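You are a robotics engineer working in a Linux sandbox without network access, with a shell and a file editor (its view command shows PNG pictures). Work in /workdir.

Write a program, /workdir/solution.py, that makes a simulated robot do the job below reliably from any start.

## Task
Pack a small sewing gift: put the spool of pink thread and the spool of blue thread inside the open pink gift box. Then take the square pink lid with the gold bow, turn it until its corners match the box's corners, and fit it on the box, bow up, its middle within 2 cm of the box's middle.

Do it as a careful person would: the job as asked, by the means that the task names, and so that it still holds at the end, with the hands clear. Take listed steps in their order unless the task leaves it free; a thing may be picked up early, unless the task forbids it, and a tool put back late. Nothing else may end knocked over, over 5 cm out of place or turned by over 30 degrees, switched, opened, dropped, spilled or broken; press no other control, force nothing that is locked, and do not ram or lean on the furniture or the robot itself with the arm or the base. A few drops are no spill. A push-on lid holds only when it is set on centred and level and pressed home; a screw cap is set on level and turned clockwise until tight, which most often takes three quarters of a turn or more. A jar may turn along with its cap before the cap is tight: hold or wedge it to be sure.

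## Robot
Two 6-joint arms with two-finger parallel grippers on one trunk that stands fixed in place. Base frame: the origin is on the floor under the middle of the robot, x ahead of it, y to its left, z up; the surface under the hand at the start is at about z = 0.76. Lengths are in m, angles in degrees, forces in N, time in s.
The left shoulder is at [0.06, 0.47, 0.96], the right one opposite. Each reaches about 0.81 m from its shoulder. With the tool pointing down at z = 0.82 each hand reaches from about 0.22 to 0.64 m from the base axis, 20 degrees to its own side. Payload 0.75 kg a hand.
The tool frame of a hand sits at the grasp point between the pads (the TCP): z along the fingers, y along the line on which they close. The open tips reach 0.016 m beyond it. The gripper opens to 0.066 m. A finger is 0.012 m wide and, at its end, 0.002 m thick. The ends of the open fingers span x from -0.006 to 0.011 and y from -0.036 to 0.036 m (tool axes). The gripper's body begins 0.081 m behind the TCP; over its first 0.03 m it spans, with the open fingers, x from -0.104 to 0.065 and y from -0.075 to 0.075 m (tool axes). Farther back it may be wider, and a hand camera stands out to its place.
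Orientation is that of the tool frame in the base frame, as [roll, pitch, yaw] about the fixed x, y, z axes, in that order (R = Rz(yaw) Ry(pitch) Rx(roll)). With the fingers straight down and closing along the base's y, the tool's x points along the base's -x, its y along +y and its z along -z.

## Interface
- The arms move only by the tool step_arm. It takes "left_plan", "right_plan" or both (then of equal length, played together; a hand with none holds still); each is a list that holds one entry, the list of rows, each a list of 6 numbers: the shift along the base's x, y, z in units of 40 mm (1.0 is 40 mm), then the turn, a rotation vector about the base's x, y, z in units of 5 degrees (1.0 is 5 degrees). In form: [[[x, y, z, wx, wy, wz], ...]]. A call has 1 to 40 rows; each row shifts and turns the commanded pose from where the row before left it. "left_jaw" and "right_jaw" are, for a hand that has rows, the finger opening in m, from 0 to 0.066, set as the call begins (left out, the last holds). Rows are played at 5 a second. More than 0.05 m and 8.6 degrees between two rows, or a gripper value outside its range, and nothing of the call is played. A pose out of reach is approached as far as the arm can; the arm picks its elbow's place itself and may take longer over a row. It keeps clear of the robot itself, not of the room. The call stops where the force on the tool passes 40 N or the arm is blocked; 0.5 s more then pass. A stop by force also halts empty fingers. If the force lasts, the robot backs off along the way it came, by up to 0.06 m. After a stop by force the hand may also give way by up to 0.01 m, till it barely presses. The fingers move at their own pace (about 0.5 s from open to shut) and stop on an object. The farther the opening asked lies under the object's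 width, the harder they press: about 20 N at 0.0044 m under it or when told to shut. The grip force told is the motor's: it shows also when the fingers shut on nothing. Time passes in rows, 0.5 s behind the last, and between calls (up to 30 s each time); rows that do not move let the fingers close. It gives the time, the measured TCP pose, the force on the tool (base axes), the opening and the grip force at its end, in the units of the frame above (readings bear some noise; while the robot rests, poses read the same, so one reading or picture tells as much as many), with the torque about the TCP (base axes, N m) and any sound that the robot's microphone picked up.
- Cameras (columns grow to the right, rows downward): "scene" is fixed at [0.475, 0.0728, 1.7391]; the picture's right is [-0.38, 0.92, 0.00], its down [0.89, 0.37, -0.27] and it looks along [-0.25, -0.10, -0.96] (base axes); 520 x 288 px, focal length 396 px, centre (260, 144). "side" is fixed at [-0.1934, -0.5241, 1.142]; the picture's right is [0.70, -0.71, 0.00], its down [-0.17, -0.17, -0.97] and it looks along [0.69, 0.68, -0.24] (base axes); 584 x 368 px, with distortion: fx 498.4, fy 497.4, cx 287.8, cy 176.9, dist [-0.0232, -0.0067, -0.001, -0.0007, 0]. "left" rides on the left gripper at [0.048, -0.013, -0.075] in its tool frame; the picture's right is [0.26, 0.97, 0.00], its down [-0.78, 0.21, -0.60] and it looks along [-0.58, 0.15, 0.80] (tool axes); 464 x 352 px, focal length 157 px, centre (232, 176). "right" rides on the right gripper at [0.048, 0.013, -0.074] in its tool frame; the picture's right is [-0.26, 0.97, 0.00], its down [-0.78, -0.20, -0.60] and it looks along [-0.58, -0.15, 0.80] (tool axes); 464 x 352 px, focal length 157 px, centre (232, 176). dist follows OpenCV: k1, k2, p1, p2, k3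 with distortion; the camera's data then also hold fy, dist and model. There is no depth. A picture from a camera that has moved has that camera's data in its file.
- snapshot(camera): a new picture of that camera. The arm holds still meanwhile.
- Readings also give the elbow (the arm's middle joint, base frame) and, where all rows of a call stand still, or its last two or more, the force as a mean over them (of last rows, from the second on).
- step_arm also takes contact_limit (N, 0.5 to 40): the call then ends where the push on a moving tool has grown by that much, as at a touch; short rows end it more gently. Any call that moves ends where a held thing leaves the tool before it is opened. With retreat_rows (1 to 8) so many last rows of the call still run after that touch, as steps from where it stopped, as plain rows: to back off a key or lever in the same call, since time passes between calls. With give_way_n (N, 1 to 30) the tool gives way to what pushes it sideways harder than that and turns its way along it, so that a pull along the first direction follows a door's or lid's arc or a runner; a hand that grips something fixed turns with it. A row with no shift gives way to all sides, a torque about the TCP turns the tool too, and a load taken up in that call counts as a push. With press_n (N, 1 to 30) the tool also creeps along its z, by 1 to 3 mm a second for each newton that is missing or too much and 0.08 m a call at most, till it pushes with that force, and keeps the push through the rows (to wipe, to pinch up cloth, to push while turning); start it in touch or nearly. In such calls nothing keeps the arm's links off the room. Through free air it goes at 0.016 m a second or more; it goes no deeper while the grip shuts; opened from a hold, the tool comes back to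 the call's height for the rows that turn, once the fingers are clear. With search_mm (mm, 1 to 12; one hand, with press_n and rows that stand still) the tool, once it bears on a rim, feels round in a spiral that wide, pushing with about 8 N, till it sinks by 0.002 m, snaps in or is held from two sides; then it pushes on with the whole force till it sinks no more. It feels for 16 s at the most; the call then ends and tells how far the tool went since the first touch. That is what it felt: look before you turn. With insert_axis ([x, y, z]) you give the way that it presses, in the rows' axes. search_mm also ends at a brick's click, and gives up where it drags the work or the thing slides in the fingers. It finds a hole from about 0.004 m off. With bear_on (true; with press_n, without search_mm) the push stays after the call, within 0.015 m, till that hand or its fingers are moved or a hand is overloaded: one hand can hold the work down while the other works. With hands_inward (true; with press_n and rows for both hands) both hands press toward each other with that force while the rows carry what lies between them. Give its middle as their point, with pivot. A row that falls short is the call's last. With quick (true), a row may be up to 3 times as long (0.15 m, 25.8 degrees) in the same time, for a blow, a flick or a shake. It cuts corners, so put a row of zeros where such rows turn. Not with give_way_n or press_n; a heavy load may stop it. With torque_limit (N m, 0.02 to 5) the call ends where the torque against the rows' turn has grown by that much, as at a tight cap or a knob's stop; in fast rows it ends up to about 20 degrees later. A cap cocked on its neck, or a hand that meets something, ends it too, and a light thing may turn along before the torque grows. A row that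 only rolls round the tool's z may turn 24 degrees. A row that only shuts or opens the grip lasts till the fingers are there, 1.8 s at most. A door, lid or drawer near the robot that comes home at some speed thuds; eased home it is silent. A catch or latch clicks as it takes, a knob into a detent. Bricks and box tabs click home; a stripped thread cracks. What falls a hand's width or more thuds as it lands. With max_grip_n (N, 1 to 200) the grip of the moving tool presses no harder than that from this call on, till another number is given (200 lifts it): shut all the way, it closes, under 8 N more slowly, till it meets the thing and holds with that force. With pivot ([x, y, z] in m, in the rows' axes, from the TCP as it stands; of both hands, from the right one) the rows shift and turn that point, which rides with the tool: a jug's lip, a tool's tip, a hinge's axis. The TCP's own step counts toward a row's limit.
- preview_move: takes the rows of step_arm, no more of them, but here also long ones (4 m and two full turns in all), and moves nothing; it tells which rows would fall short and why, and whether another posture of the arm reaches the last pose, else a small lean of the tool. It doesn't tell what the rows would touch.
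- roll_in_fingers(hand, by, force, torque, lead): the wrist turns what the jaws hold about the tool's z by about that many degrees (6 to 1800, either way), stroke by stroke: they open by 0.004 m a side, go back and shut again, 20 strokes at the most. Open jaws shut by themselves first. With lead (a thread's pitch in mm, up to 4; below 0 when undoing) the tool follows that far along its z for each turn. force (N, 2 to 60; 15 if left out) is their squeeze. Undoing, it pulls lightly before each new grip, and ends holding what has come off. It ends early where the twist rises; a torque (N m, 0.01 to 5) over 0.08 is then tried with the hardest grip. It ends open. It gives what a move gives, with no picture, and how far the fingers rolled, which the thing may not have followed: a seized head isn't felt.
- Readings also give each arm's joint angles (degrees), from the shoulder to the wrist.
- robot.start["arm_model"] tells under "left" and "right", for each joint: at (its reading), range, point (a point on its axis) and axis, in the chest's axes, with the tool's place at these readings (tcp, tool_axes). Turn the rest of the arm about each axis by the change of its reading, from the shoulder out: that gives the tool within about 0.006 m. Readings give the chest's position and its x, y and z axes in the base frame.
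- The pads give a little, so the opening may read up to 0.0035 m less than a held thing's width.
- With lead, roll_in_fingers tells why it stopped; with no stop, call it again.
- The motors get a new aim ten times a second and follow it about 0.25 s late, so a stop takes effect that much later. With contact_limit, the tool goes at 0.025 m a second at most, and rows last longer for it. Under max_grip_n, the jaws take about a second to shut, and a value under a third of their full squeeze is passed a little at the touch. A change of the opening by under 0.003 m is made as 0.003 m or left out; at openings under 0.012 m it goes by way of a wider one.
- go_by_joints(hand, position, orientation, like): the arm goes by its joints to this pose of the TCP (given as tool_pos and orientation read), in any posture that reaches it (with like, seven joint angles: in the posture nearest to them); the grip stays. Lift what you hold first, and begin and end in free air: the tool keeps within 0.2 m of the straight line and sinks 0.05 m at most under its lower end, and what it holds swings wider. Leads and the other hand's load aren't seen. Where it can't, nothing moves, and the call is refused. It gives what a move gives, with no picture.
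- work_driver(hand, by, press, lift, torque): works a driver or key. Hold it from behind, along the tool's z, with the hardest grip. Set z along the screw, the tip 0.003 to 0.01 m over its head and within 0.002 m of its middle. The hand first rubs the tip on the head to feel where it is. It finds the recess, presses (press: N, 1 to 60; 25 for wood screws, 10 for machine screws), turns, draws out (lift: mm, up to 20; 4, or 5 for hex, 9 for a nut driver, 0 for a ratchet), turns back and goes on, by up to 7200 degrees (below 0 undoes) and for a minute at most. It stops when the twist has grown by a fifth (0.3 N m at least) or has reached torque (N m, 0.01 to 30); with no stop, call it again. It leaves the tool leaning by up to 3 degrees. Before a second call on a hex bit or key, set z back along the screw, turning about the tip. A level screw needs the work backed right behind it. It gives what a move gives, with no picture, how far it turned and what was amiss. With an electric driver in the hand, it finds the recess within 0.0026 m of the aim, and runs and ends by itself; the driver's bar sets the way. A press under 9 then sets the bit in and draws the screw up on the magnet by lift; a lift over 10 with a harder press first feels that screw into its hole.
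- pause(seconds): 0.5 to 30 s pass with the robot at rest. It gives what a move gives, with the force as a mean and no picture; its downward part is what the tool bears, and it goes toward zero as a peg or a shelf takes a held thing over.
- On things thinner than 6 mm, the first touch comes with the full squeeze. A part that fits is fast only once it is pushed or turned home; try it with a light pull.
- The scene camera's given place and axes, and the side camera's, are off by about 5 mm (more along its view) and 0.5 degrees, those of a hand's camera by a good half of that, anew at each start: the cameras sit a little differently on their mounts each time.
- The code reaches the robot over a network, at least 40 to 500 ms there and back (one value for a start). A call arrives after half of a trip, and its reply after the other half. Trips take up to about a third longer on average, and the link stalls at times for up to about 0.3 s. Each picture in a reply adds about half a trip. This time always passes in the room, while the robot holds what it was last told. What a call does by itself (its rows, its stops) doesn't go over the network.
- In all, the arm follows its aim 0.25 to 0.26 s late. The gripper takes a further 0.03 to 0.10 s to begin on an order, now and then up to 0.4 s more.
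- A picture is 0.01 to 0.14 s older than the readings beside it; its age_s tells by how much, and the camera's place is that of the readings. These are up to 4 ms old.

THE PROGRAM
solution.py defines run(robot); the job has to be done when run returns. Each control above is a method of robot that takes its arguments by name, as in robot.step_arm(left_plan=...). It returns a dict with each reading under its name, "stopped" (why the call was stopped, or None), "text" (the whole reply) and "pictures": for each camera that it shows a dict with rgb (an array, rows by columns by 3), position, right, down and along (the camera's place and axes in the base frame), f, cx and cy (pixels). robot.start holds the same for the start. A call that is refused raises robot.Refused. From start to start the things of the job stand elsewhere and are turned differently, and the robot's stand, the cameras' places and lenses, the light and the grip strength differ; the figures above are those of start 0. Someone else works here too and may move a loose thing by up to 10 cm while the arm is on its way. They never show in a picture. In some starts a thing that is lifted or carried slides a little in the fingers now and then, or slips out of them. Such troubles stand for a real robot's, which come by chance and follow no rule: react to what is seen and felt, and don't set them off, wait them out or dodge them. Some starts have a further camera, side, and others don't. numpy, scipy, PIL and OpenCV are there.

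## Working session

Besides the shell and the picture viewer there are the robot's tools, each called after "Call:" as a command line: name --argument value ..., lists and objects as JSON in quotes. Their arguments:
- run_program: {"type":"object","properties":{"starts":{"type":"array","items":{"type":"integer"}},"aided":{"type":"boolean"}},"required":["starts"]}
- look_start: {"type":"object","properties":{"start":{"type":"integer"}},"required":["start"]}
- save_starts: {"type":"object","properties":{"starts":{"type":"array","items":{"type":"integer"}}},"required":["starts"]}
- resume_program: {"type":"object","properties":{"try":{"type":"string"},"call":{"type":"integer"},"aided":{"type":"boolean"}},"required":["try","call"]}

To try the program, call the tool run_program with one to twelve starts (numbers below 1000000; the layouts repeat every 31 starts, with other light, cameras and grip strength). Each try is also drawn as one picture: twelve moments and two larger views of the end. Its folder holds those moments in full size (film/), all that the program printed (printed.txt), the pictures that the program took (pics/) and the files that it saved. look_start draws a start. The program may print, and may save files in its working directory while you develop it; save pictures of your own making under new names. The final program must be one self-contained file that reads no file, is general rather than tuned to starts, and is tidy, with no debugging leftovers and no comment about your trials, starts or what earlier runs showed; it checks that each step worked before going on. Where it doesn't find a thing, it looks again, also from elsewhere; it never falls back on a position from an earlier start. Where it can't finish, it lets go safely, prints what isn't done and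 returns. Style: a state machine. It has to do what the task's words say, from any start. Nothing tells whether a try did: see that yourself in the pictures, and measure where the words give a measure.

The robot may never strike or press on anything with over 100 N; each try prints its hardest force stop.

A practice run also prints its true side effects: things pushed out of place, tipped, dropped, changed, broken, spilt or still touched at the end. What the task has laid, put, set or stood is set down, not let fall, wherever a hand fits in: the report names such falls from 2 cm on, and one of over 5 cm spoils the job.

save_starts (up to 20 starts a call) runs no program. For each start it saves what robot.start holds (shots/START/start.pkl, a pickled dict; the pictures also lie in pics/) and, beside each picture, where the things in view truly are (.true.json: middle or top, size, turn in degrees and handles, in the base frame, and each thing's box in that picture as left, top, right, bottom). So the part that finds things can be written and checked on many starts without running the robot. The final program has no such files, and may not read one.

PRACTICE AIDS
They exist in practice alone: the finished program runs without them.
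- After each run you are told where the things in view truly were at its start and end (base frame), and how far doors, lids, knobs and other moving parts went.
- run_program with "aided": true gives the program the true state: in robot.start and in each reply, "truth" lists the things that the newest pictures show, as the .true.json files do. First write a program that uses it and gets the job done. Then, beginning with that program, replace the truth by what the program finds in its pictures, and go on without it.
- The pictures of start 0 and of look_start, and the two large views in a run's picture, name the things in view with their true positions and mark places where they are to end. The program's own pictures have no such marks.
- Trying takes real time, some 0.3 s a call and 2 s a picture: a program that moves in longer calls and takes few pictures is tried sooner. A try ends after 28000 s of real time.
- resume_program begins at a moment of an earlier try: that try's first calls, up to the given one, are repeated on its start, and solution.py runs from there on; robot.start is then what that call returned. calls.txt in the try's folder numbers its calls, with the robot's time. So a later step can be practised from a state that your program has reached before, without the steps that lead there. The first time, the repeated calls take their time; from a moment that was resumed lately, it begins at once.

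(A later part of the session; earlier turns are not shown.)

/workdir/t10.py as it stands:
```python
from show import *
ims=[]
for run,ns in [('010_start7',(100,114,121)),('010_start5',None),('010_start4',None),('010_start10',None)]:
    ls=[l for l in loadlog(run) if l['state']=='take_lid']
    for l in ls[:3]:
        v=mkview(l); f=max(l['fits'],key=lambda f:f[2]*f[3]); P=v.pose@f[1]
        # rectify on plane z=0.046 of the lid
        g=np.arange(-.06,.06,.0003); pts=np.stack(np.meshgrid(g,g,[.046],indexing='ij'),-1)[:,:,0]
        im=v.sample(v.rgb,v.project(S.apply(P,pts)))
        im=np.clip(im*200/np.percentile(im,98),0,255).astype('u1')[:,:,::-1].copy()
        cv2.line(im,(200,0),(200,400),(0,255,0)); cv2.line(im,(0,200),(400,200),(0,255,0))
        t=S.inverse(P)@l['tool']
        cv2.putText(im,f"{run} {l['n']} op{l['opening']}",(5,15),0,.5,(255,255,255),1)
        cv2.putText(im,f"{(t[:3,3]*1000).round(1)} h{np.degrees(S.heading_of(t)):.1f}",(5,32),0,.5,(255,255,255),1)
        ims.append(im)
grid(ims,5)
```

Call:
run_program --starts '[4,8,11,12,13,14,15,17,18,19]' --aided true

```text
start 4: the program ran to its end; ended at 215 s after 117 calls; force stops 0; side effects: none; picture: runs/011_start4/film.png
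truly, at the start (base frame, m): thread spool middle [0.46, -0.303, 0.781], turned -179.0 degrees; gift box top [0.398, 0.017, 0.764], turned -165.0 degrees; thread spool middle [0.401, -0.133, 0.781], turned -106.0 degrees; box lid middle [0.414, 0.278, 0.786], turned -1.0 degrees; gift box middle [0.398, 0.017, 0.808], turned -165.0 degrees; thread spool middle [0.345, -0.33, 0.781], turned -90.0 degrees; left clip lever middle [0.562, -0.252, 0.788], turned to -1.4 degrees (shut -29.0, open 20.0); binder clip middle [0.549, -0.244, 0.78], turned -123.0 degrees
truly, at the end (base frame, m): thread spool middle [0.382, 0.009, 0.785], turned 173.0 degrees; thread spool middle [0.422, 0.02, 0.785], turned -4.0 degrees; box lid middle [0.4, 0.013, 0.857], turned -74.0 degrees; gift box middle [0.4, 0.014, 0.808], turned -164.0 degrees; thread spool middle [0.345, -0.33, 0.781], turned -90.0 degrees; right clip lever middle [0.564, -0.63, 0.788], turned to -1.3 degrees (shut -29.0, open 20.0); binder clip middle [0.552, -0.639, 0.78], turned -52.0 degrees
truly, parts that move: left clip lever turns from -29 (shut) to 20 (open) degrees: -1.4 at the start, -1.4 to -1.4 on the way, -1.4 at the end; right clip lever turns from -29 (shut) to 20 (open) degrees: -1.3 at the start, -1.3 to -1.3 on the way, -1.3 at the end; napkin box lid turns from 0 (shut) to 150 (open) degrees: -0 at the start, -0 to -0 on the way, -0 at the end; journal cover turns from 180 (shut) to 0 (open) degrees: -0 at the start, -0 to -0 on the way, -0 at the end
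Done: both spools are in the box and the lid is on.
sur ib fs as ts ib ps ib fs as ts ib ps ho as ts ib ps ib fl tl wb bl sl rl cl fin t215.2

start 8: the program ran to its end; ended at 147 s after 87 calls; force stops 0; side effects: none; picture: runs/011_start8/film.png
truly, at the start (base frame, m): thread spool middle [0.426, -0.303, 0.781], turned -26.0 degrees; gift box top [0.303, -0.058, 0.764], turned -105.0 degrees; thread spool middle [0.28, -0.279, 0.781], turned -21.0 degrees; box lid middle [0.359, 0.345, 0.786], turned 23.0 degrees; gift box middle [0.303, -0.058, 0.808], turned -105.0 degrees; thread spool middle [0.345, -0.302, 0.781], turned -90.0 degrees; orange stitched napkin middle [0.679, 0.197, 0.775], its own corners [[0.542, 0.321, 0.775], [0.55, 0.078, 0.775], [0.799, 0.082, 0.776], [0.791, 0.325, 0.775]], 100% lying open; felt pressing board middle [0.675, 0.2, 0.768], turned -90.0 degrees; left clip lever middle [0.562, -0.352, 0.788], turned to -1.4 degrees (shut -29.0, open 20.0)
truly, at the end (base frame, m): thread spool middle [0.299, -0.082, 0.785], turned 25.0 degrees; thread spool middle [0.311, -0.04, 0.785], turned 28.0 degrees; box lid middle [0.305, -0.061, 0.857], turned -104.0 degrees; gift box middle [0.305, -0.06, 0.808], turned -104.0 degrees; thread spool middle [0.345, -0.302, 0.781], turned -90.0 degrees; left clip lever middle [0.562, -0.352, 0.788], turned to -1.4 degrees (shut -29.0, open 20.0); binder clip middle [0.549, -0.344, 0.78], turned -123.0 degrees
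truly, parts that move: left clip lever turns from -29 (shut) to 20 (open) degrees: -1.4 at the start, -1.4 to -1.4 on the way, -1.4 at the end; napkin box lid turns from 0 (shut) to 150 (open) degrees: -0 at the start, -0 to -0 on the way, -0 at the end
Done: both spools are in the box and the lid is on.
sur ib fs as ts ib ps ib fs as ts ib ps ib fl tl wb bl sl rl cl fin t147.4

start 11: the program ran to its end; ended at 193 s after 112 calls; force stops 0; side effects: none; picture: runs/011_start11/film.png
truly, at the start (base frame, m): thread spool middle [0.393, -0.31, 0.781], turned -78.0 degrees; gift box top [0.398, 0.03, 0.764], turned -138.0 degrees; thread spool middle [0.381, -0.126, 0.781], turned -97.0 degrees; box lid middle [0.301, 0.207, 0.786], turned 90.0 degrees; gift box middle [0.398, 0.03, 0.808], turned -138.0 degrees; thread spool middle [0.345, -0.31, 0.781], turned -90.0 degrees; left clip lever middle [0.562, -0.252, 0.788], turned to -1.4 degrees (shut -29.0, open 20.0); binder clip middle [0.549, -0.244, 0.78], turned -123.0 degrees
truly, at the end (base frame, m): thread spool middle [0.388, 0.011, 0.785], turned -65.0 degrees; thread spool middle [0.419, 0.048, 0.785], turned 46.0 degrees; box lid middle [0.399, 0.027, 0.857], turned 132.0 degrees; gift box middle [0.398, 0.028, 0.808], turned -138.0 degrees; thread spool middle [0.345, -0.31, 0.781], turned -90.0 degrees; right clip lever middle [0.564, -0.63, 0.788], turned to -1.3 degrees (shut -29.0, open 20.0); binder clip middle [0.551, -0.639, 0.78], turned -52.0 degrees
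truly, parts that move: left clip lever turns from -29 (shut) to 20 (open) degrees: -1.4 at the start, -1.4 to -1.4 on the way, -1.4 at the end; right clip lever turns from -29 (shut) to 20 (open) degrees: -1.3 at the start, -1.3 to -1.3 on the way, -1.3 at the end; napkin box lid turns from 0 (shut) to 150 (open) degrees: -0 at the start, -0 to -0 on the way, -0 at the end; journal cover turns from 180 (shut) to 0 (open) degrees: -0 at the start, -0 to -0 on the way, -0 at the end
Done: both spools are in the box and the lid is on.
sur ib fs as ts ib ps ib fs as ts ts ib ps ho as ts ib ps ib fl tl wb bl sl rl cl fin t193.3

start 12: the program ran to its end; ended at 277 s after 138 calls; force stops 0; side effects: none; picture: runs/011_start12/film.png
truly, at the start (base frame, m): thread spool middle [0.304, -0.056, 0.781], turned 99.0 degrees; gift box top [0.275, 0.091, 0.764], turned -161.0 degrees; thread spool middle [0.24, -0.163, 0.781], turned 8.0 degrees; box lid middle [0.271, 0.421, 0.786], turned 86.0 degrees; gift box middle [0.275, 0.091, 0.808], turned -161.0 degrees; thread spool middle [0.345, -0.221, 0.781], turned -90.0 degrees; left clip lever middle [0.562, -0.352, 0.788], turned to -1.4 degrees (shut -29.0, open 20.0); binder clip middle [0.549, -0.344, 0.78], turned -123.0 degrees; ink pencil middle [0.687, -0.138, 0.768], turned -90.0 degrees; ink pencil middle [0.69, -0.149, 0.768], turned -90.0 degrees; ink pencil middle [0.688, -0.159, 0.768], turned -90.0 degrees; ink pencil middle [0.687, -0.17, 0.768], turned -90.0 degrees; ink pencil middle [0.69, -0.181, 0.768], turned -90.0 degrees
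truly, at the end (base frame, m): thread spool middle [0.286, 0.074, 0.785], turned 48.0 degrees; thread spool middle [0.273, 0.114, 0.785], turned -14.0 degrees; box lid middle [0.28, 0.089, 0.857], turned -68.0 degrees; gift box middle [0.279, 0.09, 0.808], turned -159.0 degrees; thread spool middle [0.345, -0.221, 0.781], turned -90.0 degrees; left clip lever middle [0.562, -0.352, 0.788], turned to -1.4 degrees (shut -29.0, open 20.0); binder clip middle [0.549, -0.344, 0.78], turned -123.0 degrees
truly, parts that move: left clip lever turns from -29 (shut) to 20 (open) degrees: -1.4 at the start, -1.4 to -1.4 on the way, -1.4 at the end
A move was cut short: stopped in row 5 (left hand): the held thing left the tool; the commanded pose is now the measured one
A move was cut short: stopped in row 5 (left hand): the held thing left the tool; the commanded pose is now the measured one
Done: both spools are in the box and the lid is on.
sur ib fs as ts ib ps ib fs as ts ib ps ho as ts ib ps ib fl tl rec fl tl rec fl tl wb bl sl rl cl fin t277.1

start 13: the program ran to its end; ended at 167 s after 84 calls; force stops 0; side effects: none; picture: runs/011_start13/film.png
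truly, at the start (base frame, m): thread spool middle [0.436, -0.157, 0.781], turned 159.0 degrees; gift box top [0.29, -0.046, 0.764], turned -96.0 degrees; thread spool middle [0.323, -0.31, 0.781], turned 79.0 degrees; box lid middle [0.302, 0.256, 0.786], turned -102.0 degrees; gift box middle [0.29, -0.046, 0.808], turned -96.0 degrees; thread spool middle [0.345, -0.354, 0.781], turned -90.0 degrees; left clip lever middle [0.562, -0.352, 0.788], turned to -1.4 degrees (shut -29.0, open 20.0); binder clip middle [0.549, -0.344, 0.78], turned -123.0 degrees; ink pencil middle [0.687, -0.233, 0.768], turned -90.0 degrees; ink pencil middle [0.687, -0.202, 0.768], turned -90.0 degrees; ink pencil middle [0.688, -0.223, 0.768], turned -90.0 degrees; ink pencil middle [0.688, -0.191, 0.768], turned -90.0 degrees; ink pencil middle [0.69, -0.212, 0.768], turned -90.0 degrees; ink pencil middle [0.687, -0.17, 0.768], turned -90.0 degrees; ink pencil middle [0.69, -0.18, 0.768], turned -90.0 degrees; ink pencil middle [0.688, -0.159, 0.768], turned -90.0 degrees
truly, at the end (base frame, m): thread spool middle [0.292, -0.069, 0.785], turned -157.0 degrees; thread spool middle [0.293, -0.029, 0.785], turned 72.0 degrees; box lid middle [0.291, -0.049, 0.857], turned -95.0 degrees; gift box middle [0.291, -0.049, 0.808], turned -95.0 degrees; thread spool middle [0.345, -0.354, 0.781], turned -90.0 degrees; left clip lever middle [0.562, -0.352, 0.788], turned to -1.4 degrees (shut -29.0, open 20.0); binder clip middle [0.549, -0.344, 0.78], turned -123.0 degrees
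truly, parts that move: left clip lever turns from -29 (shut) to 20 (open) degrees: -1.4 at the start, -1.4 to -1.4 on the way, -1.4 at the end; napkin box lid turns from 0 (shut) to 150 (open) degrees: -0 at the start, -0 to -0 on the way, -0 at the end
Done: both spools are in the box and the lid is on.
sur ib fs as ts ib ps ib fs as ts ib ps ib fl tl wb bl sl rl cl fin t166.6

start 14: the program ran to its end; ended at 231 s after 135 calls; force stops 0; side effects: none; picture: runs/011_start14/film.png
truly, at the start (base frame, m): thread spool middle [0.409, -0.204, 0.781], turned 179.0 degrees; gift box top [0.331, 0.093, 0.764], turned -112.0 degrees; thread spool middle [0.36, -0.15, 0.781], turned -62.0 degrees; box lid middle [0.369, 0.4, 0.786], turned -168.0 degrees; gift box middle [0.331, 0.093, 0.808], turned -112.0 degrees; thread spool middle [0.345, -0.24, 0.781], turned -90.0 degrees; left clip lever middle [0.562, -0.252, 0.788], turned to -1.4 degrees (shut -29.0, open 20.0); binder clip middle [0.549, -0.244, 0.78], turned -123.0 degrees; ink pencil middle [0.687, -0.102, 0.768], turned -90.0 degrees; ink pencil middle [0.687, -0.133, 0.768], turned -90.0 degrees; ink pencil middle [0.688, -0.123, 0.768], turned -90.0 degrees; ink pencil middle [0.688, -0.091, 0.768], turned -90.0 degrees; ink pencil middle [0.69, -0.112, 0.768], turned -90.0 degrees; ink pencil middle [0.687, -0.07, 0.768], turned -90.0 degrees; ink pencil middle [0.69, -0.08, 0.768], turned -90.0 degrees; ink pencil middle [0.688, -0.059, 0.768], turned -90.0 degrees
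truly, at the end (base frame, m): thread spool middle [0.35, 0.077, 0.785], turned -103.0 degrees; thread spool middle [0.31, 0.092, 0.785], turned 6.0 degrees; box lid middle [0.332, 0.086, 0.857], turned 159.0 degrees; gift box middle [0.332, 0.087, 0.808], turned -111.0 degrees; thread spool middle [0.345, -0.24, 0.781], turned -90.0 degrees; right clip lever middle [0.564, -0.63, 0.788], turned to -1.3 degrees (shut -29.0, open 20.0); binder clip middle [0.552, -0.639, 0.78], turned -52.0 degrees
truly, parts that move: left clip lever turns from -29 (shut) to 20 (open) degrees: -1.4 at the start, -1.4 to -1.4 on the way, -1.4 at the end; right clip lever turns from -29 (shut) to 20 (open) degrees: -1.3 at the start, -1.3 to -1.3 on the way, -1.3 at the end; napkin box lid turns from 0 (shut) to 150 (open) degrees: -0 at the start, -0 to -0 on the way, -0 at the end
Done: both spools are in the box and the lid is on.
sur ib fs as ts ib ps ho as ts ib ps ib fs as ts ib ps ho as ts ib ps ib fl tl wb bl sl rl cl fin t231.3

start 15: the program ran to its end; ended at 155 s after 94 calls; force stops 0; side effects: none; picture: runs/011_start15/film.png
truly, at the start (base frame, m): thread spool middle [0.426, -0.259, 0.781], turned 104.0 degrees; gift box top [0.396, -0.015, 0.764], turned 101.0 degrees; thread spool middle [0.286, -0.283, 0.781], turned -57.0 degrees; box lid middle [0.351, 0.316, 0.786], turned 111.0 degrees; gift box middle [0.396, -0.015, 0.808], turned 101.0 degrees; thread spool middle [0.345, -0.288, 0.781], turned -90.0 degrees; left clip lever middle [0.562, -0.252, 0.788], turned to -1.4 degrees (shut -29.0, open 20.0); binder clip middle [0.549, -0.244, 0.78], turned -123.0 degrees; napkin box lid middle [0.7, -0.306, 0.808],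 turned to -0.0 degrees (shut 0.0, open 150.0)
truly, at the end (base frame, m): thread spool middle [0.379, -0.022, 0.785], turned 83.0 degrees; thread spool middle [0.417, -0.015, 0.785], turned -71.0 degrees; box lid middle [0.399, -0.018, 0.857], turned 101.0 degrees; gift box middle [0.399, -0.017, 0.808], turned 101.0 degrees; thread spool middle [0.345, -0.288, 0.781], turned -90.0 degrees; right clip lever middle [0.564, -0.63, 0.788], turned to -1.3 degrees (shut -29.0, open 20.0); binder clip middle [0.552, -0.639, 0.78], turned -52.0 degrees
truly, parts that move: left clip lever turns from -29 (shut) to 20 (open) degrees: -1.4 at the start, -1.4 to -1.4 on the way, -1.4 at the end; napkin box lid turns from 0 (shut) to 150 (open) degrees: -0 at the start, -0 to -0 on the way, -0 at the end; right clip lever turns from -29 (shut) to 20 (open) degrees: -1.3 at the start, -1.3 to -1.3 on the way, -1.3 at the end; journal cover turns from 180 (shut) to 0 (open) degrees: -0 at the start, -0 to -0 on the way, -0 at the end
Done: both spools are in the box and the lid is on.
sur ib fs as ts ib ps ib fs as ts ib ps ib fl tl tl tl wb bl sl rl cl fin t154.8

start 17: the program ran to its end; ended at 241 s after 131 calls; force stops 0; side effects: none; picture: runs/011_start17/film.png
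truly, at the start (base frame, m): thread spool middle [0.424, -0.19, 0.781], turned 20.0 degrees; gift box top [0.27, 0.12, 0.764], turned 85.0 degrees; thread spool middle [0.36, -0.065, 0.781], turned -160.0 degrees; box lid middle [0.366, 0.392, 0.786], turned 56.0 degrees; gift box middle [0.27, 0.12, 0.808], turned 85.0 degrees; thread spool middle [0.345, -0.184, 0.781], turned -90.0 degrees; left clip lever middle [0.562, -0.352, 0.788], turned to -1.4 degrees (shut -29.0, open 20.0); ink pencil middle [0.687, -0.138, 0.768], turned -90.0 degrees; ink pencil middle [0.69, -0.149, 0.768], turned -90.0 degrees; ink pencil middle [0.688, -0.159, 0.768], turned -90.0 degrees; ink pencil middle [0.687, -0.17, 0.768], turned -90.0 degrees; ink pencil middle [0.69, -0.18, 0.768], turned -90.0 degrees; ink pencil middle [0.688, -0.191, 0.768], turned -90.0 degrees; ink pencil middle [0.687, -0.202, 0.768], turned -90.0 degrees
truly, at the end (base frame, m): thread spool middle [0.274, 0.135, 0.785], turned -40.0 degrees; thread spool middle [0.27, 0.092, 0.785], turned 125.0 degrees; box lid middle [0.271, 0.116, 0.857], turned -96.0 degrees; gift box middle [0.272, 0.117, 0.808], turned 85.0 degrees; left clip lever middle [0.562, -0.352, 0.788], turned to -1.4 degrees (shut -29.0, open 20.0); thread spool middle [0.345, -0.184, 0.781], turned -90.0 degrees
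truly, parts that move: left clip lever turns from -29 (shut) to 20 (open) degrees: -1.4 at the start, -1.4 to -1.4 on the way, -1.4 at the end
Done: both spools are in the box and the lid is on.
sur ib fs as ts ib ps ho as ts ib ps ib fs as ts ib ps ho as ts ib ps ib fl tl wb bl sl rl cl fin t240.8

start 18: the program ran to its end; ended at 242 s after 132 calls; force stops 0; side effects: none; picture: runs/011_start18/film.png
truly, at the start (base frame, m): thread spool middle [0.474, -0.053, 0.781], turned 76.0 degrees; gift box top [0.411, 0.06, 0.764], turned 3.0 degrees; thread spool middle [0.32, -0.151, 0.781], turned -98.0 degrees; box lid middle [0.319, 0.369, 0.786], turned 172.0 degrees; gift box middle [0.411, 0.06, 0.808], turned 3.0 degrees; thread spool middle [0.345, -0.205, 0.781], turned -90.0 degrees; left clip lever middle [0.562, -0.252, 0.788], turned to -1.4 degrees (shut -29.0, open 20.0); binder clip middle [0.549, -0.244, 0.78], turned -123.0 degrees
truly, at the end (base frame, m): thread spool middle [0.411, 0.077, 0.785], turned 9.0 degrees; thread spool middle [0.415, 0.035, 0.785], turned -82.0 degrees; box lid middle [0.415, 0.056, 0.857], turned 94.0 degrees; gift box middle [0.414, 0.057, 0.808], turned 3.0 degrees; right clip lever middle [0.564, -0.63, 0.788], turned to -1.3 degrees (shut -29.0, open 20.0); thread spool middle [0.345, -0.205, 0.781], turned -90.0 degrees; binder clip middle [0.552, -0.639, 0.78], turned -52.0 degrees
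truly, parts that move: left clip lever turns from -29 (shut) to 20 (open) degrees: -1.4 at the start, -1.4 to -1.4 on the way, -1.4 at the end; right clip lever turns from -29 (shut) to 20 (open) degrees: -1.3 at the start, -1.3 to -1.3 on the way, -1.3 at the end
Done: both spools are in the box and the lid is on.
sur ib fs as ts ib ps ho as ts ib ps ib fs as ts ib ps ho as ts ib ps ib fl tl wb bl sl rl cl fin t242.4

start 19: the program ran to its end; ended at 234 s after 133 calls; force stops 0; side effects: none; picture: runs/011_start19/film.png
truly, at the start (base frame, m): thread spool middle [0.448, -0.182, 0.781], turned -144.0 degrees; gift box top [0.395, 0.036, 0.764], turned 4.0 degrees; thread spool middle [0.395, -0.222, 0.781], turned -43.0 degrees; box lid middle [0.285, 0.306, 0.786], turned -102.0 degrees; gift box middle [0.395, 0.036, 0.808], turned 4.0 degrees; thread spool middle [0.345, -0.232, 0.781], turned -90.0 degrees; left clip lever middle [0.562, -0.252, 0.788], turned to -1.4 degrees (shut -29.0, open 20.0); binder clip middle [0.549, -0.244, 0.78], turned -123.0 degrees
truly, at the end (base frame, m): thread spool middle [0.402, 0.006, 0.785], turned -130.0 degrees; thread spool middle [0.395, 0.055, 0.785], turned 1.0 degrees; box lid middle [0.398, 0.034, 0.857], turned -86.0 degrees; gift box middle [0.397, 0.034, 0.808], turned 4.0 degrees; thread spool middle [0.345, -0.232, 0.781], turned -90.0 degrees; right clip lever middle [0.564, -0.63, 0.788], turned to -1.3 degrees (shut -29.0, open 20.0); binder clip middle [0.552, -0.639, 0.78], turned -52.0 degrees
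truly, parts that move: left clip lever turns from -29 (shut) to 20 (open) degrees: -1.4 at the start, -1.4 to -1.4 on the way, -1.4 at the end; right clip lever turns from -29 (shut) to 20 (open) degrees: -1.3 at the start, -1.3 to -1.3 on the way, -1.3 at the end; napkin box lid turns from 0 (shut) to 150 (open) degrees: -0 at the start, -0 to -0 on the way, -0 at the end
Done: both spools are in the box and the lid is on.
sur ib fs as ts ib ps ho as ts ib ps ib fs as ts ib ps ho as ts ib ps ib fl tl wb bl sl rl cl fin t234.4
```

```bash
cd /workdir; for r in runs/01[01]_*; do echo $r; sed -n '/== take_lid/,/== watch_box/p' $r/notes.txt | grep -E "grip [0-9]+ 0.0 |!!" | sed 's/stopped in//; s/the commanded.*\]  *lid/lid/; s/box.*//' | cut -c1-160; done; sed -n '/== take_lid/,/== watch_box/p' runs/011_start12/notes.txt | grep -E "==|arrive|grip|!!" | cut -c1-150 | head -24; tail -n 45 runs/011_start12/calls.txt | head -5 | cut -c1-200
```

```text
runs/010_start10
  grip 60 0.0 0.0149 (283.1 226.9 811.3 h-60 l10.2) lid[288, 245, 786]y119t0 
runs/010_start4
  grip 78 0.0 0.0169 (415.8 279.1 811.9 h-1 l15.2) lid[414, 277, 786]y-2t0 
runs/010_start5
  grip 106 0.0 0.0171 (285.8 274.0 808.6 h-35 l0.3) lid[293, 272, 786]y139t0 
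runs/010_start7
  grip 105 0.0 0.0169 (353.2 285.3 809.5 h-13 l0.2) lid[350, 289, 787]y159t0 
   !! 106  row 5 (left hand): the held thing left the tool; lid[351, 288, 786]y164t0 
  grip 118 0.0 0.0169 (356.7 280.7 807.4 h-17 l0.5) lid[349, 289, 786]y157t0 
runs/011_start11
  grip 89 0.0 0.0173 (295.8 206.6 810.8 h-90 l9.7) lid[301, 208, 786]y82t0 
runs/011_start12
  grip 87 0.0 0.0172 (271.3 420.3 810.4 h-95 l0.1) lid[272, 421, 786]y85t0 
   !! 88  row 5 (left hand): the held thing left the tool; lid[272, 428, 786]y83t0 
  grip 101 0.0 0.0172 (269.5 424.4 809.5 h-98 l0.4) lid[271, 429, 786]y74t0 
   !! 102  row 5 (left hand): the held thing left the tool; lid[272, 431, 786]y76t0 
  grip 115 0.0 0.0172 (270.5 430.2 810.0 h75 l0.8) lid[272, 432, 786]y68t0 
runs/011_start13
  grip 61 0.0 0.0169 (308.4 264.0 811.2 h-100 l14.9) lid[299, 256, 786]y-103t0 
runs/011_start14
  grip 107 0.0 0.017 (376.6 392.1 810.0 h12 l0.6) lid[371, 399, 786]y-176t0 
runs/011_start15
  grip 68 0.0 0.0148 (346.8 393.4 812.7 h-73 l19.7) lid[338, 410, 786]y108t0 
runs/011_start17
  grip 108 0.0 0.0173 (362.1 396.3 808.3 h56 l0.3) lid[364, 392, 786]y50t0 
runs/011_start18
  grip 109 0.0 0.0169 (324.6 362.2 810.9 h-8 l10.4) lid[320, 368, 786]y163t0 
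runs/011_start19
  grip 110 0.0 0.0169 (281.7 306.9 811.1 h-102 l9.7) lid[285, 306, 786]y-107t0 
runs/011_start4
  grip 90 0.0 0.015 (414.5 279.6 813.7 h-2 l15.0) lid[414, 279, 786]y-1t0 
runs/011_start8
  grip 62 0.0 0.0147 (355.8 336.7 812.4 h23 l20.4) lid[359, 345, 786]y23t0 
== take_lid left call 80 t157.4
  grip 84 0.042 0.0421 (272.2 418.5 854.4 h-95 l1.3) lid[271, 421, 786]y86t0 box[275, 91, 808]y-161t0
  arrive 85 (271.5 419.5 818.3 h-95 l0.1) miss [ 1.  -0.6  1.7 -0.1  0.1 -0.1] bend 136 F [2.2, -1.3, 9.4] 0.0421
  arrive 86 (271.5 419.5 810.3 h-95 l0.1) miss [ 0.1  0.7  0.5 -0.2  0.1  0.1] bend 136 F [3.8, -1.9, 8.3] 0.0421
  grip 87 0.0 0.0172 (271.3 420.3 810.4 h-95 l0.1) lid[272, 421, 786]y85t0 box[275, 91, 808]y-161t0
   !! 88 stopped in row 5 (left hand): the held thing left the tool; the commanded pose is now the measured one [] lid[272, 428, 786]y83t0 box[275, 91
== recover left call 88 t173.4
  grip 90 0.066 0.0659 (272.9 420.1 938.6 h-94 l0.2) spool[281, 75, 785]y47t0 spool[270, 115, 785]y-16t0 box[275, 91, 808]y-161t0 spool[345, -221, 781
== find_lid left call 90 t177.7
== take_lid left call 94 t187.2
  grip 98 0.042 0.0421 (269.8 422.9 854.4 h-98 l0.4) lid[272, 428, 786]y83t0 box[275, 91, 808]y-161t0
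  arrive 99 (270.9 423.9 818.3 h-98 l0.2) miss [ 0.4 -0.2  1.   0.1 -0.2  0.1] bend 136 F [2.9, 0.0, 7.9] 0.0421
  arrive 100 (270.8 423.9 810.3 h-98 l0.2) miss [-1.  -0.3 -0.4 -0.2 -0.1  0. ] bend 137 F [3.3, -2.5, 8.5] 0.0421
  grip 101 0.0 0.0172 (269.5 424.4 809.5 h-98 l0.4) lid[271, 429, 786]y74t0 box[275, 91, 808]y-161t0
   !! 102 stopped in row 5 (left hand): the held thing left the tool; the commanded pose is now the measured one [] lid[272, 431, 786]y76t0 box[275, 9
== recover left call 102 t203.2
  grip 104 0.066 0.0659 (269.7 425.1 939.8 h-98 l0.6) spool[281, 75, 785]y47t0 spool[270, 115, 785]y-16t0 box[275, 91, 808]y-161t0 spool[345, -221, 78
== find_lid left call 104 t207.5
== take_lid left call 108 t217.2
  grip 112 0.042 0.0421 (267.6 428.3 853.5 h75 l0.2) lid[272, 431, 786]y76t0 box[275, 91, 808]y-161t0
  arrive 113 (271.0 428.8 818.4 h75 l0.5) miss [ 1.3  0.6  2.6  0.2 -0.2  0.1] bend 136 F [3.9, -1.0, 8.1] 0.0421
  arrive 114 (270.9 428.8 810.4 h75 l0.5) miss [-0.4  0.9 -0.1 -0.1  0.4  0. ] bend 136 F [3.1, -1.2, 7.8] 0.0421
  grip 115 0.0 0.0172 (270.5 430.2 810.0 h75 l0.8) lid[272, 432, 786]y68t0 box[275, 91, 808]y-161t0
== watch_box left call 118 t235.7
94 187.4 s snapshot
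95 191.5 s step_arm
96 193.2 s step_arm
97 193.5 s snapshot
98 196.1 s step_arm
```

```bash
cd /workdir && sed -i "s/for run,ns in .*/for run in sys.argv[1:]:/; s/for l in ls\[:3\]/for l in ls[:5]/" t10.py && python3 t10.py 011_start12 011_start15 011_start14
```

```text
(no output)
```

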